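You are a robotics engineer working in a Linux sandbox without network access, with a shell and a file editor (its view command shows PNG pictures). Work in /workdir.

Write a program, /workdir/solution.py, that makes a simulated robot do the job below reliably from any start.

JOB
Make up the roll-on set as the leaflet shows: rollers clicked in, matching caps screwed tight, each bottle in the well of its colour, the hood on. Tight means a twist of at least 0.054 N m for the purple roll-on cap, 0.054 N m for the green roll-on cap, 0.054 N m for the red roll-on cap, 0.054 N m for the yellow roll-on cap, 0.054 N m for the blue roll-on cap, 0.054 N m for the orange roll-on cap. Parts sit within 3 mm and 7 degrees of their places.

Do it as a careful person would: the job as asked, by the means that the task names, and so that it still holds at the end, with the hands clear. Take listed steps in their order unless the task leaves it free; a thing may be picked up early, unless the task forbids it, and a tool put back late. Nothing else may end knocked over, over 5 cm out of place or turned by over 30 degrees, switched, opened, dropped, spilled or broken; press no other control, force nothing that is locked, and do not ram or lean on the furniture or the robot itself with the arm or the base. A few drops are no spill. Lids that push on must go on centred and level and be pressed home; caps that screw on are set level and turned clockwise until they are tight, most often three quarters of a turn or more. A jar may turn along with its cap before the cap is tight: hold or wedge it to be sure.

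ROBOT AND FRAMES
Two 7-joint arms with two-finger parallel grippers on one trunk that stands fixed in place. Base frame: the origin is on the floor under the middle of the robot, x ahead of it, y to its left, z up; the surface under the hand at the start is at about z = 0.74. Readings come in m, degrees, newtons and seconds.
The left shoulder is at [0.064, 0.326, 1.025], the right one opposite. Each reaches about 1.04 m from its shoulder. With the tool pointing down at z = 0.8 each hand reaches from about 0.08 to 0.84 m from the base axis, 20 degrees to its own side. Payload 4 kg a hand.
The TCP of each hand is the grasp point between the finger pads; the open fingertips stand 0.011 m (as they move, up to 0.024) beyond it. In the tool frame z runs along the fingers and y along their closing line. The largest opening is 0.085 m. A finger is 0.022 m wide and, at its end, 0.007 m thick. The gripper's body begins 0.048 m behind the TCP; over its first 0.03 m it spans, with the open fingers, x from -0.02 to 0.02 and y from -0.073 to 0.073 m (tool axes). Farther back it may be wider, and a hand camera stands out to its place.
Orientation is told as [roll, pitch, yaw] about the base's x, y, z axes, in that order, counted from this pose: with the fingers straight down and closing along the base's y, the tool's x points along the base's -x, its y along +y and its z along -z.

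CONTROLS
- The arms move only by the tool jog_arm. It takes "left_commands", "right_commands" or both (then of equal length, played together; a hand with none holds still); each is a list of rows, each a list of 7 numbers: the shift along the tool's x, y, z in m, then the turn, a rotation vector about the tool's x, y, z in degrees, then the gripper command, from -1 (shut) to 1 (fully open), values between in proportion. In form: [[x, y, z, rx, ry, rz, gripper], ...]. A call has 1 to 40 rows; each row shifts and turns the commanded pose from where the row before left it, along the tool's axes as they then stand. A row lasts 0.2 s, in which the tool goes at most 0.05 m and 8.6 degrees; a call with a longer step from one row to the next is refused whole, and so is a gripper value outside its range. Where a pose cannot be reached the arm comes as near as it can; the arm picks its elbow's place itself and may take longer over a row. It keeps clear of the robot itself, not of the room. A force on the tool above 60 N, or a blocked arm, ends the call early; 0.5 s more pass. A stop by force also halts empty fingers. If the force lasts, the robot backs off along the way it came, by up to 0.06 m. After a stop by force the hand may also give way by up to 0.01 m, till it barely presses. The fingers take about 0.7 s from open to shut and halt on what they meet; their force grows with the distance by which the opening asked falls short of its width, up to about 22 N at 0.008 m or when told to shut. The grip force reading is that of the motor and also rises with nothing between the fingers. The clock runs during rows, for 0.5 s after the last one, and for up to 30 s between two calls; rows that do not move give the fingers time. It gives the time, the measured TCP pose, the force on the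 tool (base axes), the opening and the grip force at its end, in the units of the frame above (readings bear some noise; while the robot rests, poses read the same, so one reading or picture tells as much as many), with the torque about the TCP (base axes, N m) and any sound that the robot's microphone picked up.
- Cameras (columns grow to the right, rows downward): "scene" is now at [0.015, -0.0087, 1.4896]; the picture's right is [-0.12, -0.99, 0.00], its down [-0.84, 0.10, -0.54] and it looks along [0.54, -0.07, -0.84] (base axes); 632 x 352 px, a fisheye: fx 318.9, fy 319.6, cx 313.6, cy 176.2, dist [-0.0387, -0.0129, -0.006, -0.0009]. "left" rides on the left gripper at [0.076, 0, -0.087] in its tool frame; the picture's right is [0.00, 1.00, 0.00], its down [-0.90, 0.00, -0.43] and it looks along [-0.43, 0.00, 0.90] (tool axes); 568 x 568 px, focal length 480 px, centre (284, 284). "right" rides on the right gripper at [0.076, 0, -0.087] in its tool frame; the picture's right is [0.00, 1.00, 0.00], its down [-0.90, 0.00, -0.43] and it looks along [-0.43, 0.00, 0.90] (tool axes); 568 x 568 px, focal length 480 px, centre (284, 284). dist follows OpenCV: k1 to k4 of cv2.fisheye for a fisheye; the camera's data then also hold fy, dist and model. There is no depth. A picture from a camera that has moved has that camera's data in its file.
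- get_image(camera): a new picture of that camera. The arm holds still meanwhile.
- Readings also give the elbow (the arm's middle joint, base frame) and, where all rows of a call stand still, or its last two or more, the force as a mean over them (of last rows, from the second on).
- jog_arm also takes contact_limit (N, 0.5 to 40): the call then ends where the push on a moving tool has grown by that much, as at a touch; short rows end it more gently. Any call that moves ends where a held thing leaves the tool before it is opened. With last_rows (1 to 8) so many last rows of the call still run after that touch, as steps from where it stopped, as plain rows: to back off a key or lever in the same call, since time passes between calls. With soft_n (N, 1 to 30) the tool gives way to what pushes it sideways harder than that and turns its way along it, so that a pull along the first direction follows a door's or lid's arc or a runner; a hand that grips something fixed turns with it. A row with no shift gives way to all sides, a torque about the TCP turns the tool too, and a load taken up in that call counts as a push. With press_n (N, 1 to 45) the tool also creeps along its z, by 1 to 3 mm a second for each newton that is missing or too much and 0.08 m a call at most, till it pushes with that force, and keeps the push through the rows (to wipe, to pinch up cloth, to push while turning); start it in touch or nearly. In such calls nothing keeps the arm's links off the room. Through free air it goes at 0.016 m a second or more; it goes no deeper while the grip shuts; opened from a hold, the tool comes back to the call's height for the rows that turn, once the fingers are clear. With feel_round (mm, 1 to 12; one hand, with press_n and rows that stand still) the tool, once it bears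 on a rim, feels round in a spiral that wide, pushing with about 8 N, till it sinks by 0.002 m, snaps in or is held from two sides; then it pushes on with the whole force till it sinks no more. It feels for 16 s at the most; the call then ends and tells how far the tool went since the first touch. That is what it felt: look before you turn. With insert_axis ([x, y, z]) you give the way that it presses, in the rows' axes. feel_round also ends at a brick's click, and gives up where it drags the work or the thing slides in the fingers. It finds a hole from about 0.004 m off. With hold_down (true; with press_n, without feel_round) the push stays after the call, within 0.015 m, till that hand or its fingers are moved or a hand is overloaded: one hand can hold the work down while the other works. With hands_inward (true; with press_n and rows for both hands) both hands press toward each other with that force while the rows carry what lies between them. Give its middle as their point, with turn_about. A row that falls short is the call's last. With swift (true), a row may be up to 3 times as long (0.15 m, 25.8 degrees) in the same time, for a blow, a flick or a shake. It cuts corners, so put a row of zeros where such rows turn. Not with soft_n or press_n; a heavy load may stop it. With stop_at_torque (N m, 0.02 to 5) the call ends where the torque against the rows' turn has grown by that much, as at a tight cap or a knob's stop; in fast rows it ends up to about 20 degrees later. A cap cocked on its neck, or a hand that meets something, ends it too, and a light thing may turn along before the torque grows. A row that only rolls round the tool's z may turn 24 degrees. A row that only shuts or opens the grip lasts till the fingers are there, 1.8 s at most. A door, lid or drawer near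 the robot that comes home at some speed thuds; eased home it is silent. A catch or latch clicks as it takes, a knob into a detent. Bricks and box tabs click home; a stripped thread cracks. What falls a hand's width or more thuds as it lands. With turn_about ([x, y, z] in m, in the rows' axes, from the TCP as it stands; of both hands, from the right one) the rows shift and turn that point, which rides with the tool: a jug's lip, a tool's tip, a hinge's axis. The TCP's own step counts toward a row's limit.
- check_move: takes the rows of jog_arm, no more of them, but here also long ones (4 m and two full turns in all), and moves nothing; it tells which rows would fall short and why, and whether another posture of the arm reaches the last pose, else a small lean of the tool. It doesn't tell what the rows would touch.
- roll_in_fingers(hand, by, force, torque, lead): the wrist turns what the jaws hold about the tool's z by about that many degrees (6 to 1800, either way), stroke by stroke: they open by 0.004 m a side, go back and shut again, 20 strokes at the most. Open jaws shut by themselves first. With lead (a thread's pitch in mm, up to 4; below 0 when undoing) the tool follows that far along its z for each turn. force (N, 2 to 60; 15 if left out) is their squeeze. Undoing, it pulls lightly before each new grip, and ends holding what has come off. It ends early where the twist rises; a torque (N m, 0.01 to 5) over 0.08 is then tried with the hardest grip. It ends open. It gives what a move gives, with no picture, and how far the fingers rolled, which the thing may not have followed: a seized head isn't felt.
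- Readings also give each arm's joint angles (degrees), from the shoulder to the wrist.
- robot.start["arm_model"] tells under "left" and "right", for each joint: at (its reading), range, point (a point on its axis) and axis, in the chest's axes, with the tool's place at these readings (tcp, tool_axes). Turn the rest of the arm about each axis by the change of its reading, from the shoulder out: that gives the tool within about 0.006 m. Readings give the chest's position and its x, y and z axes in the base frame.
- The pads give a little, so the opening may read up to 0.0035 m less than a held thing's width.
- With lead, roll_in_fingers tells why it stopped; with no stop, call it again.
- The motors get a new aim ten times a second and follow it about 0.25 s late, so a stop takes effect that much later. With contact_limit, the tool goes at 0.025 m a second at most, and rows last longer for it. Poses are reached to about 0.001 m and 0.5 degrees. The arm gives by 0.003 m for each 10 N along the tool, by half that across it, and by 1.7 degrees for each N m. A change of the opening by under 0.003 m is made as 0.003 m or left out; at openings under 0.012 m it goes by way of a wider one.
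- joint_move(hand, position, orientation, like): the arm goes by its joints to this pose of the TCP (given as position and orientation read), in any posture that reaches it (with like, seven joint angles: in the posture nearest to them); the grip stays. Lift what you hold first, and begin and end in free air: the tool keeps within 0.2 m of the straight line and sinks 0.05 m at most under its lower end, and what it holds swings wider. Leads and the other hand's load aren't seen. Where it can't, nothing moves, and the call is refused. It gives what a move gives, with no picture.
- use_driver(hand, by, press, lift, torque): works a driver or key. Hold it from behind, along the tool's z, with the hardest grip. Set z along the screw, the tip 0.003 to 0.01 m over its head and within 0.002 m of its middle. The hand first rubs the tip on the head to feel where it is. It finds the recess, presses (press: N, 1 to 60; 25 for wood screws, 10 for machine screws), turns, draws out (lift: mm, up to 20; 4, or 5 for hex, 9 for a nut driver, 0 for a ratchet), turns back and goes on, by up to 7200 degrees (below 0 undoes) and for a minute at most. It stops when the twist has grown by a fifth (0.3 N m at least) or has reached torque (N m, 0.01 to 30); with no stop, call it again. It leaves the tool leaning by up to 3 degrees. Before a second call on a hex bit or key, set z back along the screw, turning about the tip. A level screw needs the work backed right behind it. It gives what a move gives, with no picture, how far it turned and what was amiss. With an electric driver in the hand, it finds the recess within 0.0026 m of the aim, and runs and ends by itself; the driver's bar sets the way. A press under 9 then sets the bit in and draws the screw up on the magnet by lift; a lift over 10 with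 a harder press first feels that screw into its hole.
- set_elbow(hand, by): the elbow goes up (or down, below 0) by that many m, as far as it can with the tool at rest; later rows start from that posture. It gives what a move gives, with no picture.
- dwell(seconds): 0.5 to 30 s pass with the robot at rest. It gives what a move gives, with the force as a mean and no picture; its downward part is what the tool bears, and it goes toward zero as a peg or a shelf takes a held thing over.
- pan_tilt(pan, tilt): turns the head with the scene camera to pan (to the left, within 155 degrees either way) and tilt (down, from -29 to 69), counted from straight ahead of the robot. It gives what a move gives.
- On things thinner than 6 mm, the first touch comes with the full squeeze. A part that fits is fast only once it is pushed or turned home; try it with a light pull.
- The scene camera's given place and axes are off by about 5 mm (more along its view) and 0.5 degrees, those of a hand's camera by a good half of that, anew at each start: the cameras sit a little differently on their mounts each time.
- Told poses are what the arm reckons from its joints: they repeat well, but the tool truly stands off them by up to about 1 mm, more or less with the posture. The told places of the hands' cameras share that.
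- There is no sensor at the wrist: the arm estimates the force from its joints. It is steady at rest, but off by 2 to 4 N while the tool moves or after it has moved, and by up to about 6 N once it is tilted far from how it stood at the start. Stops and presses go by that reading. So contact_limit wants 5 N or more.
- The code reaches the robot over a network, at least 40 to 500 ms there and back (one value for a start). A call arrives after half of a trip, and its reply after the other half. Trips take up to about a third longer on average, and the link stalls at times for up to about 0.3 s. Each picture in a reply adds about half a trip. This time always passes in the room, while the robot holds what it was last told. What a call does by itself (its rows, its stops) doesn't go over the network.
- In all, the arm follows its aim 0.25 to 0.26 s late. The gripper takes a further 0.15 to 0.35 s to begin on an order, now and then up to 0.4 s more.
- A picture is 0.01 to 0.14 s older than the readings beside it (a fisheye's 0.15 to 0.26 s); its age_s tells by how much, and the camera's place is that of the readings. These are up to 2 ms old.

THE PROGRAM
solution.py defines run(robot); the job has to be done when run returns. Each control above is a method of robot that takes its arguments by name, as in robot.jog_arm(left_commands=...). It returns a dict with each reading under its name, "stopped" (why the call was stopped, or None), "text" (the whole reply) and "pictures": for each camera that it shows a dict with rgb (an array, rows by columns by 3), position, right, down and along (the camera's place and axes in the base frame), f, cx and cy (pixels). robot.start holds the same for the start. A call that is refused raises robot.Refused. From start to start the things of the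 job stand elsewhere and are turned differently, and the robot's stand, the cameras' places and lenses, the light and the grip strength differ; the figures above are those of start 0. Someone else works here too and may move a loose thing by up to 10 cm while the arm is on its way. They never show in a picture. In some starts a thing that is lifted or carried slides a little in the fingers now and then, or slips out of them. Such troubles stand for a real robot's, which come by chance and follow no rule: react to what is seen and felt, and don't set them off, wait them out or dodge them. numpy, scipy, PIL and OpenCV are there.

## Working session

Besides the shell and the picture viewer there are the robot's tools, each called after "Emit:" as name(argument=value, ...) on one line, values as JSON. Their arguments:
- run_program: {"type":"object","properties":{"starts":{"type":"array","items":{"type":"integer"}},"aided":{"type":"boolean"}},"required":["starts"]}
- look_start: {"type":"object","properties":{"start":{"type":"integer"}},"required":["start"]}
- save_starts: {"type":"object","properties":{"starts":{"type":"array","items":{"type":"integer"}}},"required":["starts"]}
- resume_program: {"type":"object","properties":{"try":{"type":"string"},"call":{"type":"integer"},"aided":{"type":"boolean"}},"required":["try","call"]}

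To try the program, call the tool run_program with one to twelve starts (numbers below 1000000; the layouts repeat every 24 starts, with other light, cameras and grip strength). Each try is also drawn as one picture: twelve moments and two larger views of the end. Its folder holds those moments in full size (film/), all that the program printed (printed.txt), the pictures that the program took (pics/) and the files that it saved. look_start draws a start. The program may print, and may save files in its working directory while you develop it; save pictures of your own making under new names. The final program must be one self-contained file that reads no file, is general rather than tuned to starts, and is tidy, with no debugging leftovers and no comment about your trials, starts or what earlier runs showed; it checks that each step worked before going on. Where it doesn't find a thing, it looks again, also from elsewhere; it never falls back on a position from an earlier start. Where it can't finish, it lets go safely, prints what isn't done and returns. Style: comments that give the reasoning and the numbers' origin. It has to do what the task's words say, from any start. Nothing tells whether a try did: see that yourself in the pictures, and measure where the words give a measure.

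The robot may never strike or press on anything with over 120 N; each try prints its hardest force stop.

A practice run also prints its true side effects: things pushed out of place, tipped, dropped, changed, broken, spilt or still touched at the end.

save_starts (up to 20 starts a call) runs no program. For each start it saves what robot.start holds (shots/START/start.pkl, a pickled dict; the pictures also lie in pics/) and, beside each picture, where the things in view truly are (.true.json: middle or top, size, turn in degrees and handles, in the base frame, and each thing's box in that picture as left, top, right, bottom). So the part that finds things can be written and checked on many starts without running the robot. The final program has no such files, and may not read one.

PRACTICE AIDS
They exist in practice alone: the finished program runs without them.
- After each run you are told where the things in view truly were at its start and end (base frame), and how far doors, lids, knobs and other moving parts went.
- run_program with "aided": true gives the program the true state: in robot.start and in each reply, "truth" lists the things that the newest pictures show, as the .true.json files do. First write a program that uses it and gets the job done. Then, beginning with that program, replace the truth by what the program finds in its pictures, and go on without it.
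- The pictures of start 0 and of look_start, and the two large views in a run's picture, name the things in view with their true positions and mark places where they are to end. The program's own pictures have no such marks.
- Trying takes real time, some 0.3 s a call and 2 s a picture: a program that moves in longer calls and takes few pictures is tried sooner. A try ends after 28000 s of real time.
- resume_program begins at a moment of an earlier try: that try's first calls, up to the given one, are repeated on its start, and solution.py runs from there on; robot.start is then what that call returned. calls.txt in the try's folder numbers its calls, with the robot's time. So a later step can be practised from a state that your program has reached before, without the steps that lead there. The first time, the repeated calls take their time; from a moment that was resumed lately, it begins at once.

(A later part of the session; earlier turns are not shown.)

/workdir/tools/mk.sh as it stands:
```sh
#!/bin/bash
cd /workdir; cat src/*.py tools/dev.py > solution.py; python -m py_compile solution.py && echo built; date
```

```bash
cd /workdir; tools/mk.sh; (nohup bash -c 'while true; do echo "$(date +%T) $(free -m | awk "/Mem/{print \$3}") $(ps -eo rss,comm --sort=-rss | sed -n 2,4p | awk "{printf \"%d:%s \", \$1/1024, \$2}")"; sleep 20; done' > /tmp/mem.log 2>&1 &) ; cat src/30_vision.py
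```

```text
built
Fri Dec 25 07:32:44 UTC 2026
# ---------------------------------------------------------------- pictures

# Log green/red and log blue/red of each colour, less those of the table's wood.
HUES = {"purple": (-0.18, 0.72), "green": (0.83, 0.54), "red": (-0.89, -0.66), "yellow": (0.0, -1.06),
        "blue": (0.6, 1.46), "orange": (-0.44, -1.06), "white": (0.14, 0.37)}


class Camera:
    """A hand camera: its lens, its place on the hand, and how it sees the table's wood."""

    def __init__(self, mount, picture):
        self.mount = mount
        self.focal = picture["f"]
        # The told centre counts from a pixel's corner, OpenCV from its middle.
        self.centre = np.array([picture["cx"], picture["cy"]]) - 0.5
        self.size = picture["rgb"].shape[:2]
        self.wood = None

    def project(self, tool, points):
        seen = (tool @ self.mount).inverse().apply(points)
        return seen[..., :2] / np.maximum(seen[..., 2:], 0.01) * self.focal + self.centre

    def covered(self, tool, solids, rim):
        """The pixels that convex solids cover, and a rim around them."""
        mask = np.zeros(self.size, np.uint8)
        for points in solids:
            pixels = np.clip(self.project(tool, points), -5000, 5000)
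            cv2.fillConvexPoly(mask, cv2.convexHull(np.round(pixels).astype(np.int32)), 1)
        return cv2.dilate(mask, np.ones((2 * rim + 1, 2 * rim + 1), np.uint8)) > 0

    def blind(self, opening, load=None):
        """The pixels behind the fingers and what they hold. The rim of 10 allows for the links' rough shape."""
        solids = [lattice(*box, 1.0) for box in finger_boxes(opening)]
        return self.covered(Pose([0, 0, 0]), solids + ([] if load is None else [load]), 10)


def sample(image, pixels):
    """The image's values at the pixels; NaN outside it."""
    flat = pixels.reshape(-1, 2).astype(np.float32)
    count = len(flat)
    flat = np.resize(flat, (count // 1000 + 1, 1000, 2)) if count else np.zeros((1, 1, 2), np.float32)
    values = cv2.remap(image, flat[..., 0], flat[..., 1], cv2.INTER_LINEAR,
                       borderMode=cv2.BORDER_CONSTANT, borderValue=(np.nan,) * 4)
    return values.reshape(-1, *image.shape[2:])[:count].reshape(pixels.shape[:-1] + image.shape[2:])


def ramp(values, zero, one):
    return np.clip((values - zero) / (one - zero), 0, 1)


def mean_of(values, axis=None, empty=np.nan):
    """The mean of the values that are not NaN."""
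    count = np.isfinite(values).sum(axis)
    return np.where(count > 0, np.nansum(values, axis) / np.maximum(count, 1), empty)


def likeness(tone, colour):
    """How much a tone, counted from the wood's, is like a colour: 1 for the colour itself, 0 for wood and other colours."""
    bright, green, blue = np.moveaxis(tone, -1, 0)
    hue = np.array(HUES[colour])
    along = (green * hue[0] + blue * hue[1]) / (hue @ hue)
    aside = (green * hue[1] - blue * hue[0]) / np.linalg.norm(hue)
    like = np.clip(along, 0, 1) * np.exp(-(aside / (0.06 + 0.17 * np.hypot(green, blue))) ** 2)
    # White lies on the way from wood to blue, and differs from the black holders by brightness.
    return like * ramp(along, 2.2, 1.6) * ramp(bright, -0.5, -0.2) if colour == "white" else like


class View:
    """A picture as logarithms of brightness, green/red and blue/red, each less that of the table's wood.
    That takes out the light's strength and colour, and a shadow changes the first of them alone."""

    def __init__(self, rgb, camera, tool, blind=False):
        self.camera, self.tool = camera, tool
        smooth = cv2.GaussianBlur(rgb.astype(np.float32), (0, 0), 0.8) + 6
        log = np.log(smooth)
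        self.tone = np.dstack([np.log(smooth.mean(2)), log[..., 1] - log[..., 0], log[..., 2] - log[..., 0]])
        self.tone[blind] = np.nan
        self.cues = {}

    @property
    def eye(self):
        return (self.tool @ self.camera.mount).p

    def project(self, points):
        return self.camera.project(self.tool, points)

    def cue(self, name):
        """The last three are kept, which bounds the memory that a survey takes."""
        image = self.cues.pop(name) if name in self.cues else self.work_out(name).astype(np.float32)
        self.cues = dict([*self.cues.items(), (name, image)][-3:])
        return image

    def at(self, name, points):
        if name in HUES:
            return likeness(sample(self.tone, self.project(points)) - self.camera.wood, name)
        return sample(self.cue(name), self.project(points))

    def work_out(self, name):
        """An image that is about 1 on things of one kind, 0 on wood and NaN where nothing can be told."""
        if name in HUES:
            return likeness(self.tone - self.camera.wood, name)
        bright, green, blue = np.moveaxis(self.tone - self.camera.wood, 2, 0)
        if name == "shade":
            return 1 - np.exp(bright)
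        if name == "bare":
            return ramp(np.hypot(green * 2, blue), 0.24, 0.2) * ramp(bright, -1.3, -1.2)
        if name == "black":
            return ramp(np.hypot(green - HUES["white"][0], blue - HUES["white"][1]), 0.2, 0.15) * ramp(bright, -0.15, -0.2)
        # The hood's top greys the wood by about 0.3; paper is at 0.41 or more.
        tint = cv2.GaussianBlur(blue + green, (0, 0), 1.0)
        if name == "tint":
            return np.clip(tint / 0.3, -0.2, 1.0)
        if name == "glazed":
            return ramp(tint, 0.1, 0.22) * ramp(tint, 0.42, 0.36)
        # Brightness is counted from the lighter wood nearby, since the arms cast wide, soft shadows.
        small = cv2.resize(np.nan_to_num(np.minimum(bright, 0.3)), None, fx=0.125, fy=0.125)
        around = cv2.GaussianBlur(ndimage.percentile_filter(small, 65, 21), (0, 0), 4)
        dark = cv2.resize(around, bright.shape[::-1]) - bright
        if name == "dark":
            return dark
        if name == "solid":
            return np.maximum(ramp(np.hypot(green * 2, blue), 0.12, 0.42), ramp(dark, 0.2, 0.7))
        if name == "walnut":
            # The plinth is 0.5 darker and 0.1 redder than the table; its recess's walls are to count no more.
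            return (ramp(dark, 0.0, 0.6) + ramp(cv2.GaussianBlur(green, (0, 0), 0.8), 0.0, -0.12)) / 2
        if name == "dark wood":
            return ramp(dark, 0.0, 0.6) * ramp(np.hypot(green * 2, blue), 0.48, 0.36)
        raise KeyError(name)


# ---------------------------------------------------------------- outlines

# Each shape is a list of convex solids in the thing's own axes.
SHAPES = {
    "bottle": [lathe((0, 9.3), (1, 10), (48.5, 10), (51, 8.6), (52.5, 6.7)), lathe((52, 6.5), (62, 6.5))],
    "roller": [lathe((0, 6.65), (8, 6.65), (9.5, 5.2)), lathe((-7, 3.6), (-6, 4.4), (0, 4.4))],
    "cap": [lathe((0, 9.8), (24.3, 9.8), (25, 9.1))],
    "block": [ring(WELL_RADIUS, BLOCK[2]) + [x, 0, 0] for x in WELL_STEPS],
    "plinth": [box_points((PLINTH[0] - 0.001, PLINTH[1] - 0.0007, PLINTH[2] - 0.0005))],
    "hood": [box_points((HOOD[0], HOOD[1], 0.0)) + UP * HOOD[2]],
}
WELL = [ring(WELL_RADIUS, WELL_DEPTH)]
NECK = [lathe((47.5, 10), (48.5, 10), (51, 8.6), (52.5, 6.7)), SHAPES["bottle"][1]]
# The rubber pads of the open fingers, in tool axes: 22 x 37 mm, 1.6 mm thick, the tips' corners rounded by 5 mm.
PAD_EDGE = np.r_[ring(0.0049, 0, 24)[:7, :2] + [0.006, 0.0061], [[0.0109, -0.0263]]]
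PADS = [np.array([[0.0004 + x * flip, y * side, z] for x, z in PAD_EDGE for flip in (1, -1) for y in (0.0425, 0.0441)])
        for side in (1, -1)]
CUES = {"bottle": "solid", "roller": "white", "block": "dark", "plinth": "walnut", "hood": "tint"}


def outline(view, shape, pose):
    """Points on the shape's outline (own axes), every 3 pixels, and the outward normals in the picture."""
    hulls = []
    for solid in shape:
        pixels = view.project(pose.apply(solid)).astype(np.float32)
        order = cv2.convexHull(pixels, returnPoints=False, clockwise=False)[:, 0]
        hulls.append((pixels[order], solid[order]))
    points, normals = [], []
    for pixels, corners in hulls:
        sides = np.roll(pixels, -1, 0) - pixels
        lengths = np.linalg.norm(sides, axis=1) + 1e-9
        starts = np.r_[0, np.cumsum(lengths)]
        ticks = np.arange(0, starts[-1], max(3, starts[-1] / 400))
        side = np.searchsorted(starts, ticks, "right") - 1
        share = ((ticks - starts[side]) / lengths[side])[:, None]
        normal = np.c_[sides[side, 1], -sides[side, 0]] / lengths[side, None]
        outside = pixels[side] + share * sides[side] + normal
        keep = np.ones(len(ticks), bool)
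        for other, _ in hulls:
            if other is not pixels:
                edge = np.roll(other, -1, 0) - other
                facing = np.c_[edge[:, 1], -edge[:, 0]] / (np.linalg.norm(edge, axis=1)[:, None] + 1e-9)
                keep &= (outside @ facing.T - (other * facing).sum(1)).max(1) > 1
        points.append((corners[side] + share * (np.roll(corners, -1, 0) - corners)[side])[keep])
        normals.append(normal[keep])
    return np.vstack(points), np.vstack(normals)


def uncovered(view, cue, things):
    """The cue, less what the things cover. The hood covers nothing."""
    solids = [thing.pose.apply(thing.points()) for thing in things if thing.kind != "hood"]
    return np.where(view.camera.covered(view.tool, solids, 3), np.float32(np.nan), view.cue(cue))


class Sighting:
    """One shape, sought by one cue in several views. What other things cover is left out."""

    def __init__(self, views, shape, cue, others=()):
        self.shape = shape
        corners = np.vstack(shape)
        self.middle = (corners.min(0) + corners.max(0)) / 2
        self.long_axis = np.ptp(corners, axis=0).argmax()
        self.layers = [(view, uncovered(view, cue, others)) for view in views]

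    def profiles(self, pose, offsets):
        """The cue across the outline, at these offsets (pixels, outward)."""
        for view, image in self.layers:
            points, normals = outline(view, self.shape, pose)
            pixels = view.project(pose.apply(points))
            yield view, points, normals, pixels, sample(image, pixels[:, None] + normals[:, None] * offsets[:, None])

    def contrast(self, pose):
        """How much stronger the cue is just inside the outline than just outside.
        It counts for less where few points are seen, or where only a part of the shape's length fits."""
        found = np.vstack([np.zeros((0, 2))] + [
            np.c_[points[:, self.long_axis], values[:, 0] - values[:, 1]]
            for _, points, _, _, values in self.profiles(pose, np.array([-2.5, 2.5]))])
        along, steps = found[np.isfinite(found[:, 1])].T
        if not len(steps):
            return 0.0
        sixth = np.digitize(along, np.linspace(along.min(), along.max(), 7)[1:-1])
        means = ndimage.mean(steps, sixth, np.unique(sixth))
        return float((means.mean() - means.std() / 2) * len(steps) / (len(steps) + 10))

    def moved(self, pose, shift, spin):
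        pivot, R = pose.apply(self.middle), turn("z", spin)
        return Pose(pivot + shift + R @ (pose.p - pivot), R @ pose.R)

    def settle(self, pose, shift, spin):
        """The best of all poses within a level shift and a spin. The root keeps a few strong edges from winning."""
        spans = np.diag([shift, shift, spin])
        trials = lattice((-1, 1), (-1, 1), (-1, 1), 0.17)
        offsets = np.arange(-40, 40.1, 0.5)
        votes = -1e-6 * abs(trials).sum(1)
        for view, points, normals, pixels, values in self.profiles(pose, offsets):
            fall = np.sqrt(np.fmax(0, -ndimage.gaussian_filter1d(values, 2.4, axis=1, order=1, truncate=2)))
            motion = [((view.project(self.moved(pose, [x, y, 0], a).apply(points)) - pixels) * normals).sum(1)
                      for x, y, a in spans]
            index = np.clip(np.rint((trials @ motion - offsets[0]) * 2), 0, len(offsets) - 1).astype(int)
            votes += fall[np.arange(len(points)), index].sum(1)
        x, y, a = trials[votes.argmax()] @ spans
        return self.moved(pose, [x, y, 0], a)

    def edges(self, pose, reach):
        """For each outline point, the steepest fall of the cue within reach (pixels)."""
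        offsets = np.arange(-reach - 1.5, reach + 1.51, 0.25)
        found = []
        for view, points, normals, pixels, values in self.profiles(pose, offsets):
            seen = np.isfinite(values).all(1)
            if seen.sum() >= 8:
                fall = -ndimage.gaussian_filter1d(values[seen], 3, axis=1, order=1, mode="nearest")[:, 6:-6]
                # A view's points share their errors, so together they count as 50 at the most.
                weight = ramp(fall.max(1), 0, max(np.percentile(fall.max(1), 70), 1e-6)) * min(1, 50 / seen.sum())
                targets = pixels[seen] + normals[seen] * offsets[6:-6][fall.argmax(1)][:, None]
                found.append((view, points[seen], normals[seen], targets, weight))
        return found

    def solve(self, place, spread, reaches):
        """The parameters, all zero at first, for which place() puts the outline on the edges.
        Spread is how far each may be off. One more parameter takes up the edge's shift by blur."""
        spread = np.r_[spread, 0.5]
        x = np.zeros(len(spread))
        for reach in reaches:
            edges = self.edges(place((x * spread)[:-1]), reach)
            if not edges:
                break

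            def misfit(trial):
                pose = place((trial * spread)[:-1])
                return trial[-1] * spread[-1] + np.concatenate([
                    ((view.project(pose.apply(points)) - targets) * normals).sum(1)
                    for view, points, normals, targets, _ in edges])

            errors = misfit(x)
            slopes = np.array([misfit(x + 0.01 * way) - errors for way in np.eye(len(x))]) / 0.01
            step = np.zeros(len(x))
            for _ in range(6):
                weights = np.concatenate([edge[4] for edge in edges]) / (1 + ((errors + step @ slopes) * 3 / reach) ** 2)
                step = -np.linalg.solve(slopes * weights @ slopes.T + np.eye(len(x)), slopes * weights @ errors + x)
            x += step
        return (x * spread)[:-1]

    def refine(self, pose, shift=0.006, spin=3.0, rise=0.0):
        """The pose, shifted and turned on the table to fit; its height may change by about rise."""
        pose = self.settle(pose, shift, spin)
        x = self.solve(lambda x: self.moved(pose, x[:3], x[3]), [0.003, 0.003, rise, spin], (4, 3, 2, 2))
        return self.moved(pose, x[:3], x[3])


def calibrate(camera, shots):
    """Takes pictures of the table, each with the pose of the open hand. The table's middle is mostly bare wood.
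    The camera's place on the hand is told about 3 mm and 0.3 degrees wrong; the pads show it ten times better,
    and in the mean of the pictures they stand before an even ground."""
    patch = lattice((0.36, 0.72), (-0.45, 0.3), (TABLE, TABLE), 0.006)
    tones = [sample(View(rgb, camera, tool, camera.blind(FULL_OPENING)).tone, camera.project(tool, patch)) for rgb, tool in shots]
    camera.wood = np.nanmedian(np.vstack(tones), 0)
    hand, told = Pose([0, 0, 0]), camera.mount
    sighting = Sighting([View(np.mean([rgb for rgb, _ in shots], 0), camera, hand)], PADS, "shade")
    for spin, reaches in ((0.0, (40, 30, 20, 12, 8)), (1.0, (6, 4, 2, 2, 2))):
        def place(x, first=camera.mount):
            camera.mount = Pose([0, 0, 0], Rotation.from_rotvec(x[3:], degrees=True).as_matrix()) @ (first + x[:3])
            return hand

        place(sighting.solve(place, [0.005] * 3 + [spin] * 3, reaches))
    if np.linalg.norm(camera.mount.p - told.p) > 0.015:
        print("a camera does not make out its fingers; its told place is used")
        camera.mount = told


# ---------------------------------------------------------------- finding things

class Map:
    """A grid over a part of the table, on which the views are laid together."""

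    def __init__(self, area, cell):
        self.cell = cell
        self.xs, self.ys = (np.arange(low, high, cell) for low, high in area)
        self.points = np.stack(np.meshgrid(self.xs, self.ys, [0.0], indexing="ij"), -1)[:, :, 0]

    def lay(self, view, image, height):
        """The view's image as it falls on a level plane at this height."""
        seen, camera = (view.tool @ view.camera.mount).inverse(), view.camera
        lens = np.array([[camera.focal, 0, camera.centre[0]], [0, camera.focal, camera.centre[1]], UP])
        plane = np.c_[seen.R[:, 1] * self.cell, seen.R[:, 0] * self.cell, seen.apply(self.points[0, 0] + UP * height)]
        return cv2.warpPerspective(image, lens @ plane, (len(self.ys), len(self.xs)),
                                   flags=cv2.INTER_LINEAR | cv2.WARP_INVERSE_MAP, borderValue=np.nan)

    def layers(self, views, cue, height, others=()):
        return np.array([self.lay(view, uncovered(view, cue, others), height) for view in views])

    def offsets(self, radius):
        ticks = np.arange(-round(radius / self.cell), round(radius / self.cell) + 1) * self.cell
        return np.meshgrid(ticks, ticks, indexing="ij")

    @staticmethod
    def stand_out(image, inner, outer):
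        """The mean under one template less that under another, where enough of both is seen."""
        means = []
        for template in (inner, outer):
            kernel = template.astype(np.float32) / template.sum()
            seen = cv2.filter2D(np.isfinite(image).astype(np.float32), -1, kernel, borderType=cv2.BORDER_CONSTANT)
            total = cv2.filter2D(np.nan_to_num(image).astype(np.float32), -1, kernel, borderType=cv2.BORDER_CONSTANT)
            means.append(np.where(seen > (0.6 if template is inner else 0.25), total / np.maximum(seen, 0.1), np.nan))
        return means[0] - means[1]

    def peaks(self, score, apart, least, count):
        score = np.nan_to_num(score)
        tops = np.argwhere((score == ndimage.maximum_filter(score, round(2 * apart / self.cell))) & (score > least))
        return sorted(map(tuple, tops), key=lambda cell: -score[cell])[:count]

    def spots(self, views, cue, height, radius, gap, others):
        """Places where the cue fills a disc but not the ring at the gap's distance around it."""
        away = np.hypot(*self.offsets(gap + 0.004))
        disc, rim = away <= radius, (away >= gap) & (away <= gap + 0.004)
        score = self.stand_out(mean_of(self.layers(views, cue, height, others), 0), disc, rim)
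        return [self.points[cell] for cell in self.peaks(score, 0.012, 0.15, 30)]


def facing(views, point, count=3):
    """The views that show a point, the nearest first."""
    seen = [view for view in views if np.isfinite(sample(view.tone, view.project(point + ring(0.012, 0, 6)))).all()]
    return sorted(seen, key=lambda view: np.linalg.norm(view.eye - point))[:count]


def find_box(views, kind, others):
    """Matches for the plinth, the block or the hood, each with its score."""
    length, width, height = BOXES[kind]
    grid = Map(AREA, VOXEL)
    cue = {"plinth": "dark wood", "block": "dark", "hood": "glazed"}[kind]
    image = mean_of(grid.layers(views, cue, TABLE + height, others), 0)
    table = table_cells(views)
    image[~table] = np.nan
    dx, dy = grid.offsets(length / 2 + 0.02)
    yaws, scores = np.arange(-180, 0, 3.0), []
    for yaw in yaws:
        c, s, _ = level_way(yaw)
        u, v = abs(dx * c + dy * s) - length / 2, abs(dy * c - dx * s) - width / 2
        inner = (u < 0) & (v < 0)
        rim = (u < 0.012) & (v < 0.012) & ~inner
        if kind == "plinth":
            # Its edge alone is still seen when the block is in it.
            inner &= (u > -0.01) | (v > -0.01)
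        if kind == "block":
            to_well = np.hypot(abs(u[..., None] + length / 2 - WELL_STEPS[3:]).min(-1), v + width / 2)
            score = grid.stand_out(image, to_well < WELL_RADIUS - 0.002, inner & (to_well > WELL_RADIUS + 0.001))
        else:
            score = grid.stand_out(image, inner, rim) + grid.stand_out(image, inner & (u > -0.02), rim & (v < 0))
        scores.append(np.nan_to_num(score) * table)
    scores = np.array(scores)
    found = []
    for cell in grid.peaks(scores.max(0), 0.02, 0.3, 4):
        sighting = Sighting(facing(views, grid.points[cell] + UP * (TABLE + height), 4), SHAPES[kind], CUES[kind], others)
        pose = standing(*grid.points[cell][:2], TABLE, yaws[scores[(slice(None),) + cell].argmax()])
        pose = sighting.refine(sighting.settle(pose, 0.01, 4.0), 0.004, 1.5)
        found.append((Thing(kind, pose), (sighting.contrast(pose) + scores.max(0)[cell]) / 2))
    return found


def resting_poses(kind, point):
    """The ways in which a round part can rest with its middle over a point: on its side, and upright."""
    radius, low, high = ROUND[kind]
    middle = (low + high) / 2
    poses = [lying(*(point - level_way(h) * middle)[:2], TABLE + radius, h) for h in range(0, 360, 20)]
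    return poses, standing(*point[:2], TABLE - low)


def label_colour(views, bottle):
    """The colour of a bottle's two coloured bands, and how fully the views show it there."""
    votes, total = np.zeros(len(COLOURS)), 1.0
    normals = ring(1.0, 0, 24) @ bottle.pose.R.T
    for view, height in itertools.product(views, (0.008, 0.011, 0.014, 0.038, 0.041, 0.044)):
        points = bottle.pose.apply(ring(ROUND["bottle"][0], height, 24))
        sight = view.eye - points
        frontal = np.maximum(0, (sight * normals).sum(1) / np.linalg.norm(sight, axis=1) - 0.2)
        shown = np.array([view.at(colour, points) for colour in COLOURS])
        votes += np.nansum(shown * frontal, 1)
        total += frontal[np.isfinite(shown[0])].sum()
    return COLOURS[votes.argmax()], votes.max() / total


def read_block(views, block):
    """Turns the block's pose so that its labels are on its -y side, and gives each colour's well along its x."""
    poses = [block.pose, block.pose @ Pose([0, 0, 0], turn("z", 180))]
    votes = np.zeros((2, len(COLOURS), len(WELL_STEPS)))
    label = lattice((-0.007, 0.007), (-BLOCK[1] / 2, -BLOCK[1] / 2), (0.017, 0.023), 0.003)
    for (side, pose), view in itertools.product(enumerate(poses), views):
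        sight = view.eye - pose.apply(label[0])
        frontal = max(0, -sight @ pose.R[:, 1] / np.linalg.norm(sight) - 0.15)
        points = pose.apply(label + np.outer(WELL_STEPS, [1, 0, 0])[:, None])
        votes[side] += [mean_of(view.at(colour, points), 1, 0.0) * frontal for colour in COLOURS]
    side = votes.max(2).min(1).argmax()
    wells = votes[side].argmax(1)
    if len(set(wells)) < len(COLOURS) or votes[side].max(1).min() < 0.03:
        raise Trouble("the block's labels cannot be read")
    block.pose = poses[side]
    return dict(zip(COLOURS, WELL_STEPS[wells]))


def open_end_lead(views, cap):
    """Above zero if the cap's pose has its ends right; a close, slanting view adds up to about 0.5.
    An open end is darker in its middle than on its rim, and far darker than the cap's side."""
    lead, radius = 0.0, ROUND["cap"][0]
    for view, (height, outward) in itertools.product(views, ((0.0, -1), (ROUND["cap"][2], 1))):
        sight = cap.pose.inverse().apply(view.eye) - UP * height
        frontal = outward * sight[2] / np.linalg.norm(sight) - 0.25
        side = [level_way(heading_of(sight) + a) * radius + UP * (height - outward * 0.006) for a in range(-50, 51, 10)]
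        middle, rim, side = (np.percentile(view.at("dark", cap.pose.apply(np.array(points))), share) for points, share
                             in ((ring(0.0035, height), 75), (ring(0.0082, height), 40), (side, 50)))
        # This sum is 0.6 at the most for a closed end, and 1 at the least for an open one.
        hollow = middle - rim + (middle - side) / 2
        if frontal > 0 and np.isfinite(hollow):
            lead -= outward * frontal * np.clip(hollow - 0.8, -0.3, 0.3) / np.linalg.norm(sight)
    return lead


def turned_over(thing):
    """The thing's pose with its two ends exchanged."""
    return thing.pose @ Pose(UP * sum(ROUND[thing.kind][1:]), turn("x", 180))


def sight_of(views, thing, others):
    cue = thing.colour if thing.kind == "cap" else CUES[thing.kind]
    return Sighting(views, SHAPES[thing.kind], cue, [other for other in others if other is not thing])


def rest_on_table(views, thing, others):
    """Tries every way in which a round part can rest about where it is; gives the best one's contrast."""
    sighting = sight_of(views, thing, others)
    for _ in range(2):
        sides, upright = resting_poses(thing.kind, thing.middle)
        # A roller does not stay on its narrow plug.
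        poses = sorted(sides, key=sighting.contrast)[-3:] + [upright] * (thing.kind != "roller")
        poses = [sighting.settle(pose, 0.005, 12.0) for pose in poses]
        # From above, a short part on its end looks much like one on its side, which is far more likely.
        odds = [1, 1, 1, 1 if thing.kind == "bottle" else 0.8]
        thing.pose = poses[np.argmax([sighting.contrast(pose) * odd for pose, odd in zip(poses, odds)])]
        if sighting.contrast(thing.pose) < 0.12:
            return 0.0
    thing.pose = sighting.refine(thing.pose, 0.002, 12.0)
    if thing.kind == "cap" and open_end_lead(views, thing) < 0:
        thing.pose = turned_over(thing)
    return sighting.contrast(thing.pose)


def find_round(views, kind, colour, others, count):
    """Matches for a bottle, a roller or one colour's cap, each with its score."""
    grid = Map(AREA, 0.002)
    radius, low, high = ROUND[kind]
    small = [other for other in others if other.kind in ROUND]
    searches = [(radius, radius * 0.75, (high - low) * 0.6, count + 4)]
    if kind == "bottle":
        searches.append((0.05, 0.007, 0.018, count + 8))
    found = []
    for height, disc, gap, most in searches:
        spots = grid.spots(views, colour if kind == "cap" else CUES[kind], TABLE + height, disc, gap, small)
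        spots = [spot + UP * (TABLE + radius) for spot in spots]
        for spot in [spot for spot in spots if all(other.distance(spot[None])[0] > 0.002 for other in others)][:most]:
            thing = Thing(kind, Pose(spot), colour)
            near = facing(views, spot, 4)
            score = rest_on_table(near, thing, others)
            if score > 0:
                # Parts of the set lie free, unlike glints on the other kits and drawings on the leaflets.
                around = ring(0.022, TABLE) + [*thing.middle[:2], 0]
                bare = [sample(uncovered(view, "bare", others + [thing]), view.project(around)) for view in near]
                score *= 0.4 + 0.6 * mean_of(np.array(bare), empty=0.0)
                if kind == "bottle":
                    thing.colour, shown = label_colour(facing(views, thing.middle, 9), thing)
                    score *= ramp(shown, 0.03, 0.15)
                found.append((thing, score))
    return found


def table_cells(views):
    """Which cells of the room's map lie on the table: its bare wood, and all that is behind that."""
    grid = Map(AREA, VOXEL)
    bare = ndimage.binary_opening(mean_of(grid.layers(views, "bare", TABLE), 0, 0.0) > 0.6, iterations=2)
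    labels, _ = ndimage.label(bare)
    cells = np.argwhere(labels == np.bincount(labels[bare]).argmax())[:, ::-1]
    table = np.zeros(bare.shape, np.uint8)
    cv2.fillConvexPoly(table, cv2.convexHull(np.r_[cells, cells + [0, len(grid.xs)]].astype(np.int32)), 1)
    return table > 0


def foreign_heights(views, things):
    """How high anything but the set's parts may stand on each cell: a ray that ends on bare wood met nothing."""
    grid = Map(AREA, VOXEL)
    parts = [thing.pose.apply(thing.points()) for thing in things]
    free = [np.where(view.camera.covered(view.tool, parts, 6), np.float32(1), view.cue("bare")) for view in views]
    free = [cv2.erode(np.nan_to_num(image), np.ones((5, 5), np.uint8)) for image in free]
    filled = ndimage.binary_erosion(table_cells(views), iterations=2, border_value=1)
    levels = []
    for height in np.arange(0.5, 30) * VOXEL:
        for view, image in zip(views, free):
            filled = filled & ~(grid.lay(view, image, TABLE + height) > 0.5)
        levels.append(filled)
    seen = ndimage.binary_erosion(np.isfinite(grid.layers(views, "bare", TABLE)).any(0), iterations=2)
    heights = np.sum(levels, 0) * VOXEL * seen
    # Rays pass a wide, flat thing too steeply to show that it is flat. The black roller holder is one.
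    black = ndimage.binary_opening(mean_of(grid.layers(views, "black", TABLE + 0.014), 0, 0.0) > 0.6, iterations=2)
    holder = ndimage.binary_dilation(ndimage.binary_fill_holes(black), iterations=3)
    heights[holder] = np.minimum(heights[holder], 0.015)
    # What reaches the map's far edge is a leaflet: 0.27 m high, leaning back from its foot by 20 degrees.
    # Gaps are closed where it shows drawings of wood, and where the hood hides its foot.
    paper = ndimage.grey_opening(levels[0] & ~holder, (3, 15), mode="nearest")
    labels, _ = ndimage.label(ndimage.grey_closing(paper, (11, 1), mode="nearest"))
    leaflets = np.isin(labels, labels[-1]) & (labels > 0)
    leaflets = ndimage.grey_closing(leaflets, (1, round(0.3 / VOXEL)), mode="nearest")
    depth = np.cumsum(np.maximum.accumulate(leaflets, 0), 0) * VOXEL
    # Its first cell is the blur of its foot. Reckoning with 18 degrees leaves a margin that grows with the height.
    return np.where(depth > 0, np.clip((depth - 1.5 * VOXEL) / math.tan(math.radians(18)), 0, 0.27), heights)
```

```bash
cd /workdir; cat src/40_arm.py src/50_plan.py
```

```text
# ---------------------------------------------------------------- the arms

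# Room that a travelling hand leaves around itself: the arm's simple model is off by up to 16 mm.
TRAVEL_ROOM = 0.025
# It also stays above the height of a bottle, since someone may have moved one.
TRAVEL_FLOOR = TABLE + BOTTLE_HEIGHT + 0.012


class Dropped(Trouble):
    """The thing in the fingers has left them."""


class Refusal(Trouble):
    """The robot would not do a call."""


class Link:
    """The robot, its latest readings and how many snaps it has heard."""

    def __init__(self, robot):
        self.robot = robot
        self.readings = robot.start
        self.snaps = 0

    def call(self, control, **arguments):
        try:
            reply = getattr(self.robot, control)(**arguments)
        except self.robot.Refused as refusal:
            raise Refusal(f"{control} was refused: {refusal}")
        if "left_position" in reply:
            self.readings = reply
        self.snaps += any("heard" in line and ("snap" in line or "click" in line) for line in reply["text"].split("\n"))
        return reply


class Arm:
    def __init__(self, link, room, name):
        self.link, self.room, self.name = link, room, name
        self.side = 1 if name == "left" else -1
        self.chain = Chain(link.robot.start, name)
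        self.other = None
        self.order = self.width
        # The thing in the fingers, its pose in the tool's frame, and the tool's pose and opening when it was taken.
        self.load = None
        self.grasp = None
        self.taken_at = None
        self.held_width = 0.0
        picture = link.robot.start["pictures"][name]
        told = Pose(picture["position"], np.array([picture["right"], picture["down"], picture["along"]]).T)
        mount = self.pose.inverse() @ told
        self.camera = Camera(Pose(mount.p, Rotation.from_matrix(mount.R).as_matrix()), picture)

    def reading(self, name):
        return np.array(self.link.readings[f"{self.name}_{name}"], float)

    @property
    def pose(self):
        return Pose(self.reading("position"), axes_from_angles(self.reading("orientation")))

    @property
    def joints(self):
        return self.reading("joint angles")

    @property
    def width(self):
        return float(self.reading("width"))

    def load_points(self):
        """What the load hides from the camera, in the tool's frame. The hood is clear."""
        return self.grasp.apply(self.load.points()) if self.load and self.load.kind != "hood" else None

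    def picture(self):
        return self.link.call("get_image", camera=self.name)["pictures"][self.name]["rgb"]

    def look(self, at_load=False):
        """A view of the room, without what the load hides; or one of the load, in the frame SLIDING."""
        if at_load:
            return View(self.picture(), self.camera, SLIDING, self.camera.blind(self.width))
        return View(self.picture(), self.camera, self.pose, self.camera.blind(self.width, self.load_points()))

    def run_rows(self, rows, **options):
        grip = min(1.0, 2 * self.order / FULL_OPENING - 1)
        rows = [[float(v) for v in row] + [grip] for row in rows]
        for first in range(0, len(rows), 40):
            reply = self.link.call("jog_arm", **{self.name + "_commands": rows[first:first + 40]}, **options)
            self.check_load()
            if reply["stopped"]:
                break
        return reply

    def check_load(self):
        if self.load and self.width < self.held_width - 0.004:
            thing, self.load = self.load, None
            raise Dropped(f"the {thing} slipped out of the fingers")

    def open(self, width):
        if self.load:
            self.load.pose, self.load = self.pose @ self.grasp, None
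        if width != self.order:
            self.order = width
            self.run_rows([[0] * 6])

    def shut(self):
        self.order = 0.0
        self.run_rows([[0] * 6])

    def jog(self, goal, step=0.03, **options):
        """A straight move. It is counted from the measured pose, so each one takes out the last one's error.
        The row at rest on its end makes the readings fit a picture taken after it."""
        here = self.pose
        shift = here.R.T @ (goal.p - here.p)
        spin = Rotation.from_matrix(here.R.T @ goal.R).as_rotvec(degrees=True)
        count = max(1, math.ceil(max(np.linalg.norm(shift) / step, np.linalg.norm(spin) / 6)))
        rows = [[*Rotation.from_rotvec(-spin * i / count, degrees=True).apply(shift / count), *spin / count]
                for i in range(count)]
        return self.run_rows(rows + [[0] * 6], **options)

    def shift(self, by, **options):
        return self.jog(self.pose + by, **options)

    def creep(self, goal, way=-UP):
        """Arrives within 0.7 mm across the way: the joints stick by 1 mm, but alike in short steps along one way."""
        for short in (0.004, 0.002, 0.0):
            self.jog(goal + -short * way)
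        # The ends of the block show an error in the hand's heading too.
        points = self.grasp.apply(self.load.points()) if self.load else np.zeros((1, 3))
        for _ in range(4):
            if np.linalg.norm(np.cross(self.pose.apply(points) - goal.apply(points), way), axis=1).max() > 0.0007:
                self.jog(goal)

    def feel_along(self, goal, way, distance):
        """Comes to the goal along a way, ready to stop at a touch, and creeps the last millimetres."""
        self.jog(goal + -distance * way)
        for _ in range(2):
            if not self.jog(goal + -0.006 * way, step=0.005, contact_limit=8)["stopped"]:
                break
        if np.linalg.norm(self.pose.p - goal.p) > 0.009:
            self.jog(goal + -distance * way)
            raise Trouble(f"the {self.name} hand met something")
        self.creep(goal, way)

    def feel_table(self):
        """Touches the table with the fingertips and gives its height as the arm reckons it.
        The force reading is rough, so the touch is made twice."""
        goal = self.pose + -0.008 * UP
        for _ in range(2):
            self.jog(goal, step=0.001, contact_limit=5)
        height = self.pose.apply(hand_points(self.width))[:, 2].min()
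        if abs(height - TABLE) > 0.004:
            raise Trouble(f"the {self.name} hand does not feel the table")
        return height

    def skin(self):
        points = hand_points(self.width)
        return np.vstack([points, self.grasp.apply(self.load.points())]) if self.load else points

    def clearance(self, points):
        """The least distance from points of this hand to the things in the room and to the other hand."""
        other = self.other.pose.apply(self.other.skin())
        near = points[((points > other.min(0) - 0.05) & (points < other.max(0) + 0.05)).all(1)]
        return cKDTree(other).query(near)[0].min(initial=self.room.clearance(points, [self.load]))

    def room_at(self, pose):
        points = pose.apply(self.skin())
        return min(points[:, 2].min() - TABLE, self.clearance(points))

    def can_hover(self, pose, room=0.012):
        return self.chain.posture(pose) is not None and self.room_at(pose) > room

    def travel_margin(self, points):
        """By how much the points of a travelling hand have more room than it needs."""
        return min(points[:, 2].min() - TRAVEL_FLOOR, self.clearance(points) - TRAVEL_ROOM)

    def clear_above(self, pose):
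        """The lowest pose straight above from which the hand can travel, so that a part which slips has not far to fall."""
        best, most, skin = pose, -math.inf, self.skin()
        for rise in np.arange(0, 0.25, 0.015):
            raised = self.chain.within_reach(pose + UP * rise) if rise else pose
            margin = self.travel_margin(raised.apply(skin))
            if margin > most + 0.002 and (not rise or self.chain.posture(raised) is not None):
                best, most = raised, margin
            if most > 0.012:
                break
        return best

    def margins_along(self, postures):
        """By how much the worst of these postures keeps each rule of travel: it has room, is off the trunk,
        stays over the table and not far above it, and holds an open bottle or a box about upright."""
        elbow, wrist, tcp, axes = self.chain.forward(postures)
        upright = self.load and self.load.kind in ("bottle", "block", "hood") and not self.load.lies
        yield self.chain.off_trunk(elbow, wrist, tcp).min()
        yield min(tcp[:, 0].min() - 0.25, 0.55 - abs(tcp[:, 1] - self.side * 0.05).max())
        yield TABLE + (0.4 if self.load else 0.6) - tcp[:, 2].max()
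        yield (axes @ self.grasp.R[:, 2])[:, 2].min() - 0.8 if upright else 0.0
        yield self.travel_margin((self.skin() @ axes.transpose(0, 2, 1) + tcp[:, None]).reshape(-1, 3))

    def routes(self, last, chance):
        """Clear paths from the present posture to another, as rows of joint angles: the direct one, ones on which
        the shoulder lifts the arm more and more, and ones that go round by chance."""
        first = self.joints
        share = np.linspace(0, 1, int(abs(last - first).max() / 3) + 12)[:, None]
        direct = first + share * (last - first)
        lifting = -np.sign(direct[:, 1:2]) * np.eye(7)[1] * np.minimum(1, abs(direct[:, 1:2]) / 25)
        bulge = np.minimum(1, 5 * np.minimum(share, 1 - share))
        least = [min(0.0, margin - 0.004) for margin in self.margins_along([first, last])]
        detours = [lifting * angle for angle in (0, 4, 8, 13, 19, 25)]
        detours += [lifting * chance.uniform(0, 25) + chance.normal(0, spread, 7) for spread in np.linspace(5, 40, 300)]
        for detour in detours:
            path = direct + bulge * detour
            in_range = (abs(path[1:-1]) < self.chain.limit - 1).all() and path[:, 3].min() > 3
            if in_range and all(margin >= bound for margin, bound in zip(self.margins_along(path), least)):
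                yield path

    def legs(self, path):
        """Cuts a path where turning the joints evenly would leave it, or would take the tool further
        from a straight line than joint_move allows."""
        start, ends, tcp = 0, [], self.chain.forward(path)[2]
        while start < len(path) - 1:
            for end in range(len(path) - 1, start, -1):
                share, part = np.linspace(0, 1, end - start + 1)[:, None], slice(start, end + 1)
                strays = abs(path[start] + share * (path[end] - path[start]) - path[part]).max()
                off_line = np.linalg.norm(tcp[start] + share * (tcp[end] - tcp[start]) - tcp[part], axis=1).max()
                if strays < 1.5 and off_line < 0.06 and tcp[part, 2].min() > min(tcp[start, 2], tcp[end, 2]) - 0.025:
                    break
            ends.append(path[end])
            start = end
        return ends

    def follow(self, path, end):
        """Goes along a path by the joints; false if the robot refuses a leg, which then has moved nothing."""
        for joints in self.legs(path):
            _, _, tcp, axes = self.chain.forward(joints)
            pose = end if np.array_equal(joints, path[-1]) else Pose(tcp[0], axes[0])
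            try:
                self.link.call("joint_move", hand=self.name, position=[float(v) for v in pose.p],
                               orientation=angles_from_axes(pose.R), like=[float(v) for v in joints])
            except Refusal:
                return False
            self.check_load()
        return True

    def travel(self, goal):
        """Up, across and down."""
        start, end = self.clear_above(self.pose), self.clear_above(goal)
        if np.linalg.norm(start.p - self.pose.p) > 0.002:
            self.jog(start)
        last = self.chain.posture(end, self.chain.posture(goal))
        if last is None:
            raise Trouble(f"the {self.name} hand does not reach")
        for refused in range(8):
            paths = self.routes(last, np.random.default_rng(refused))
            path = next(itertools.islice(paths, refused * 2, None), None)
            if path is not None and self.follow(path, end):
                break
        else:
            raise Trouble(f"no clear way for the {self.name} hand")
        self.jog(goal)
        if np.linalg.norm(self.pose.p - goal.p) > 0.008:
            raise Trouble(f"the {self.name} hand did not arrive")

    def step_over(self, goal):
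        """A short move that keeps the posture: straight if that is clear, else as little higher as it takes."""
        start = self.pose
        least = min(0.008, self.room_at(start), self.room_at(goal)) - 0.001
        for height in min(start.p[2], goal.p[2]) + np.arange(0, 0.15, 0.015):
            first, last = (pose + UP * max(0, height - pose.p[2]) for pose in (start, goal))
            if all(self.room_at(Pose(p, goal.R)) > least for p in np.linspace(first.p, last.p, 12)):
                break
        else:
            raise Trouble(f"no clear way for the {self.name} hand")
        for pose in (first, last):
            if min(np.linalg.norm(pose.p - end.p) for end in (start, goal)) > 0.001:
                self.jog(self.chain.within_reach(pose))
        self.jog(goal)

    def viewpoint(self, target, heading, tilt, distance):
        """The pose that has the target in the middle of the picture. At a tilt of 25 the camera looks straight down."""
        axes = tool_axes(heading, tilt)
        return Pose(target - axes @ self.camera.mount.apply(UP * distance), axes)

    def view_of(self, target, choices):
        """A view of the target from the first (heading, tilt, distance) that is free and within reach, or None."""
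        for choice in choices:
            pose = self.viewpoint(target, *choice)
            if self.can_hover(pose, 0.02):
                self.travel(pose)
                return self.look()
        return None

    def view_pair(self, goal, target, across, apart=0.07):
        """Two views of the target's points, from a hand's width before the goal pose and from either side.
        They give depth too, and they share the arm's small errors with the move that follows."""
        clear = (~self.camera.blind(self.width, self.load_points())).astype(np.float32)
        best, most = None, 0.0
        stands = ((0.075, 0.01), (0.075, -0.02), (0.11, -0.02), (0.075, 0.03), (0.11, 0.03), (0.075, 0.08), (0.075, 0.13))
        for swing, (back, lift), middle in itertools.product((0, 15, -15), stands, (0.0, -0.5, 0.5)):
            hover = Pose(goal.p + UP * lift - goal.R[:, 2] * back, turn("z", swing) @ goal.R)
            poses = [self.chain.within_reach(hover + across * apart * (middle + share)) for share in (-0.5, 0.5)]
            shown = min(np.nan_to_num(sample(clear, self.camera.project(pose, target))).mean() for pose in poses)
            # A swing of the wrist is only for an arm that cannot fold any further.
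            worth = shown * (0.5 if swing else 1)
            if worth > most + 0.1 and all(self.can_hover(pose) for pose in poses):
                best, most = poses, worth
        if best is None:
            raise Trouble(f"the {self.name} hand has no room to look")
        self.travel(best[0])
        views = [self.look()]
        self.step_over(best[1])
        return views + [self.look()]

    def park(self):
        """High up on its own side, out of the other arm's way and out of its pictures."""
        rest = Pose([0.33, self.side * 0.47, TABLE + 0.3], tool_axes(self.side * 20, 15))
        if np.linalg.norm(self.pose.p - rest.p) > 0.02:
            self.travel(rest)


# ---------------------------------------------------------------- grips

# For each kind: its width between the pads, the opening that goes round it, and two heights along its
# own z: the fingertips stay above the first, so that the part can go in, and the pads hold the second.
GRIPS = {"block": (BLOCK[1], 0.054, 0.014, 0.022), "bottle": (0.020, 0.032, 0.028, 0.038),
         "roller": (0.0133, 0.025, 0.0005, 0.004), "cap": (0.0196, 0.031, 0.003, 0.0125),
         "hood": (2 * KNOB_RADIUS, 0.032, HOOD[2] + 0.003, HOOD[2] + 0.013)}
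# For each kind: how far it goes into its place, how much too high it ends at the most when it is in,
# and the same for a part that has slid down in the fingers.
FITS = {"block": (RECESS_DEPTH, 0.0027, 0.0055), "bottle": (WELL_DEPTH, 0.012, 0.012), "roller": (0.007, 0.0037, 0.0057),
        "cap": (0.0165, 0.003, 0.008), "hood": (0.081, 0.01, 0.01)}
# Where a part is tried, in steps of 1.2 mm (about its play): ahead, and along the closing line. The pads
# centre it on that line, so it is more likely to be off ahead.
SEARCH = ((0, 0), (1, 0), (-1, 0), (0, 1), (0, -1), (-2, 0), (2, 0), (1, 1), (-1, -1), (1, -1), (-1, 1), (-3, 0), (3, 0))
# The arm comes to a height within 1 mm.
TABLE_GAP = 0.001
# The fingers let go by this much: there are only 15 mm between two bottles of the set.
RELEASE = 0.007


class Grip:
    """A way to take a thing. Turned is counted from the axis of a lying part and from the length of a box.
    A grip that only fetches a thing need not leave it free to go into the set."""

    def __init__(self, thing, fetch, turned, tilt, roll=0):
        self.thing, self.fetch, self.turned, self.tilt, self.roll = thing, fetch, turned, tilt, roll
        self.width, self.opening, self.lowest, self.held = GRIPS[thing.kind]
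        if thing.lies and turned % 180:
            radius, low, high = ROUND[thing.kind]
            self.width = float(abs(level_way(turned)) @ [2 * radius, high - low, 0])
            self.opening, self.held = min(self.width + 0.01, FULL_OPENING), (low + high) / 2

    def pose(self):
        """The tool's pose for the thing as it is now, or None if the pads would hold too little of it."""
        thing = self.thing
        heading = self.turned + (heading_of(thing.pose.R[:, 2]) if thing.lies else thing.pose.yaw * (thing.kind in BOXES))
        axes, way, tip = tool_axes(heading, self.tilt, self.roll), level_way(heading), tip_length(self.width)
        centre = thing.pose.apply(UP * self.held)
        if thing.pose.R[2, 2] > 0.5:
            floor = thing.pose.p[2] + self.lowest
        else:
            floor = thing.pose.apply(thing.points())[:, 2].min() + TABLE_GAP
        side = self.opening / 2 + 0.007
        corner = (lattice((-0.011, 0.011), (-side, side), (tip, tip), 1.0) @ axes[2]).min()
        tcp = centre - axes[:, 2] * (centre[2] + corner - floor) / axes[2, 2]
        # The stretch of a level line through the held place that the pads cover.
        along = np.arange(-0.04, 0.04, 0.0005)
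        line = (centre + np.outer(along, way) - tcp) @ axes
        covered = along[(abs(line[:, 0]) <= 0.011) & (line[:, 2] < tip - 0.001)]
        if len(covered) < 12:
            return None
        if thing.lies and not self.fetch:
            tcp = tcp + thing.pose.R[:, 2] * (self.lowest - self.held + 0.011 / abs(axes[:, 0] @ way))
        elif thing.lies and self.tilt >= 50:
            # Such a flat grip is one for a corner, so the fingertips go no further than they must.
            tcp = tcp - way * (covered.max() - 0.0035)
        else:
            tcp = tcp - way * covered.mean()
        return Pose(tcp, axes) if (centre - tcp) @ axes[:, 2] < tip - 0.002 else None


def grip_choices(thing, fetch):
    """Grips, and how little each is liked. A lying part is best taken leaning toward its top: when it is set
    upright, the hand then points a little down and clears the table. The pads reach less far round it
    for that, which the thin roller can spare least. A part that is hemmed in can be fetched by its ends or askew."""
    if thing.lies:
        best = -3 if fetch or thing.kind == "roller" else -12
        for turned, lean, roll in itertools.product((0, 180), (-40, -30, -20, -12, -7, -3, 0, 10, 20, 30, 40), (0, 5, -5, 9, -9)):
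            yield Grip(thing, fetch, turned, lean if turned == 0 else -lean, roll), ((lean - best) / 12) ** 2 + (roll / 3) ** 2
        for turned, tilt in itertools.product(range(0, 360, 18), (*range(-40, 61, 10), 66)):
            if fetch and turned % 180:
                yield Grip(thing, fetch, turned, tilt), 4 + (tilt / 20) ** 2 + 3 * math.sin(math.radians(2 * turned)) ** 2
    elif thing.kind == "block":
        for turned, tilt in itertools.product((0, 180), range(-40, 41, 10)):
            yield Grip(thing, fetch, turned, tilt), (tilt / 15) ** 2
    else:
        for turned, tilt in itertools.product(range(0, 360, 15), range(0, 61, 10)):
            yield Grip(thing, fetch, turned, tilt), (tilt / 15) ** 2


def as_held(thing, tool):
    """The thing's pose in the tool's frame. A round part is spun so that its y is the closing line."""
    grasp = tool.inverse() @ thing.pose
    return grasp @ Pose([0, 0, 0], turn("z", heading_of(grasp.R[1]) - 90)) if thing.kind in ROUND else grasp


def pose_cost(arm, pose, opening, skip, backs):
    """How awkward and how tight a pose is, also when drawn back along the fingers; infinite if it cannot be."""
    joints = arm.chain.posture(pose)
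    if joints is None or (pose.R @ arm.camera.mount.R)[2, 2] > -0.3:
        return math.inf
    hand = hand_points(opening)
    heights = pose.apply(hand)[:, 2] - TABLE
    if heights.min() < 0 or heights[hand[:, 2] < -0.045].min() < 0.012:
        return math.inf
    points = np.vstack([pose.apply(hand - UP * back) for back in backs])
    room = arm.room.clearance(points, skip)
    if room < 0.0005:
        return math.inf
    # The arm is to keep some stretch in hand, and some fold for drawing back.
    stretch = arm.chain.stretch(pose)
    cost = (arm.chain.strain(joints) / 2 + (max(0, stretch - arm.chain.reach + 0.02) / 0.007) ** 2
            + (max(0, 0.35 - stretch) / 0.025) ** 2)
    if room < 0.008:
        # The set's bottles are known better than the rest, and they give way in their wells.
        rest = arm.room.clearance(points, [*skip, *(t for t in arm.room.things if t.fitted and t.kind in ROUND)])
        cost += (max(0, 0.003 - room) / 0.001) ** 2 + (max(0, 0.008 - rest) / 0.002) ** 2
    return cost


def ending_cost(arm, pose, opening, skip):
    """At the set the closing line is to be level, and the hand is not to lie along the row of bottles."""
    along_row = pose.R[:, 2] @ arm.room.one("plinth").pose.R[:, 0]
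    return pose_cost(arm, pose, opening, skip, (0.0, 0.06)) + (pose.R[2, 1] / 0.15) ** 2 + (along_row / 0.35) ** 2


class Plan:
    """Which arm takes a thing with which grip, and the pose in which it is to end. The cheaper plan is the lesser."""

    def __init__(self, cost=math.inf, arm=None, grip=None, goal=None):
        self.cost, self.arm, self.grip, self.goal = cost, arm, grip, goal
        self.thing = grip and grip.thing
        self.aside = grip and grip.fetch

    def __lt__(self, other):
        return self.cost < other.cost


def plan_move(arms, thing, goals, skip, shake, fetch=False):
    """The best way to take a thing and bring it to one of the goals; its cost is infinite if there is none.
    Shake adds chance to the costs, so that a step which has failed is not done in the same way again."""
    chance = np.random.default_rng(round(shake * 100))
    picks = []
    for (grip, dislike), arm in itertools.product(grip_choices(thing, fetch), arms):
        tool = grip.pose()
        if tool is not None:
            cost = dislike + pose_cost(arm, tool, grip.opening, [thing], (0.0, 0.025, 0.06)) + shake * chance.random()
            picks.append((cost, arm, grip, as_held(thing, tool)))
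    spins = [Pose([0, 0, 0], turn("z", a)) for a in (range(0, 360, 10) if thing.kind in ROUND else [0])]
    goals = [goal @ spin for goal in goals for spin in spins]
    best, endings, above = Plan(), {}, UP * (0 if fetch else FITS[thing.kind][0] + 0.012)
    for cost, arm, grip, grasp in sorted(picks, key=lambda pick: pick[0]):
        if cost >= best.cost:
            break
        key = (arm, *np.round(grasp.R, 3).ravel())
        if key not in endings:
            tools = [goal @ grasp.inverse() for goal in goals]
            endings[key] = [ending_cost(arm, tool, grip.width + RELEASE, [thing, *skip]) + shake * chance.random()
                            if abs(tool.R[2, 1]) < 0.25 and arm.chain.stretch(tool + above) < arm.chain.reach - 0.01
                            else math.inf for tool in tools]
        if cost + min(endings[key], default=math.inf) < best.cost:
            best = Plan(cost + min(endings[key]), arm, grip, goals[np.argmin(endings[key])])
    return best


def plan_drag(arms, thing):
    """Cost, arm, tool pose and pull for drawing a lying part along its axis to where a grip gets at it.
    It goes under the edge of the shut fingertips. That edge lies across the part, which would else roll out."""
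    best = math.inf, None, None, None
    top = thing.pose.apply(UP * GRIPS[thing.kind][3]) + UP * GRIPS[thing.kind][0] / 2
    grips = [(grip.pose(), grip.opening) for grip, _ in grip_choices(thing, True)]
    for arm, pull in itertools.product(arms, np.outer((0.025, -0.025, 0.05, -0.05), thing.pose.R[:, 2]) if thing.lies else ()):
        if min(arm.room.clearance(thing.pose.apply(thing.points()) + pull * share, [thing]) for share in (0.5, 1)) < 0.003:
            continue
        taking = min(pose_cost(arm, tool + pull, opening, [thing], (0.0, 0.025, 0.06)) for tool, opening in grips if tool)
        for end, turned, tilt in itertools.product((0, 180), range(-60, 61, 20), (0, 20, 40, 60, 70)):
            axes = tool_axes(heading_of(thing.pose.R[:, 2]) + end + turned, tilt)
            tool = Pose(top - axes @ [-0.011 * (tilt > 0), 0, tip_length(0.0)], axes)
            cost = taking + max(pose_cost(arm, pose, 0.0, [thing], (0.0, 0.06)) for pose in (tool, tool + pull))
            if cost < best[0]:
                best = cost, arm, tool, pull
    return best
```

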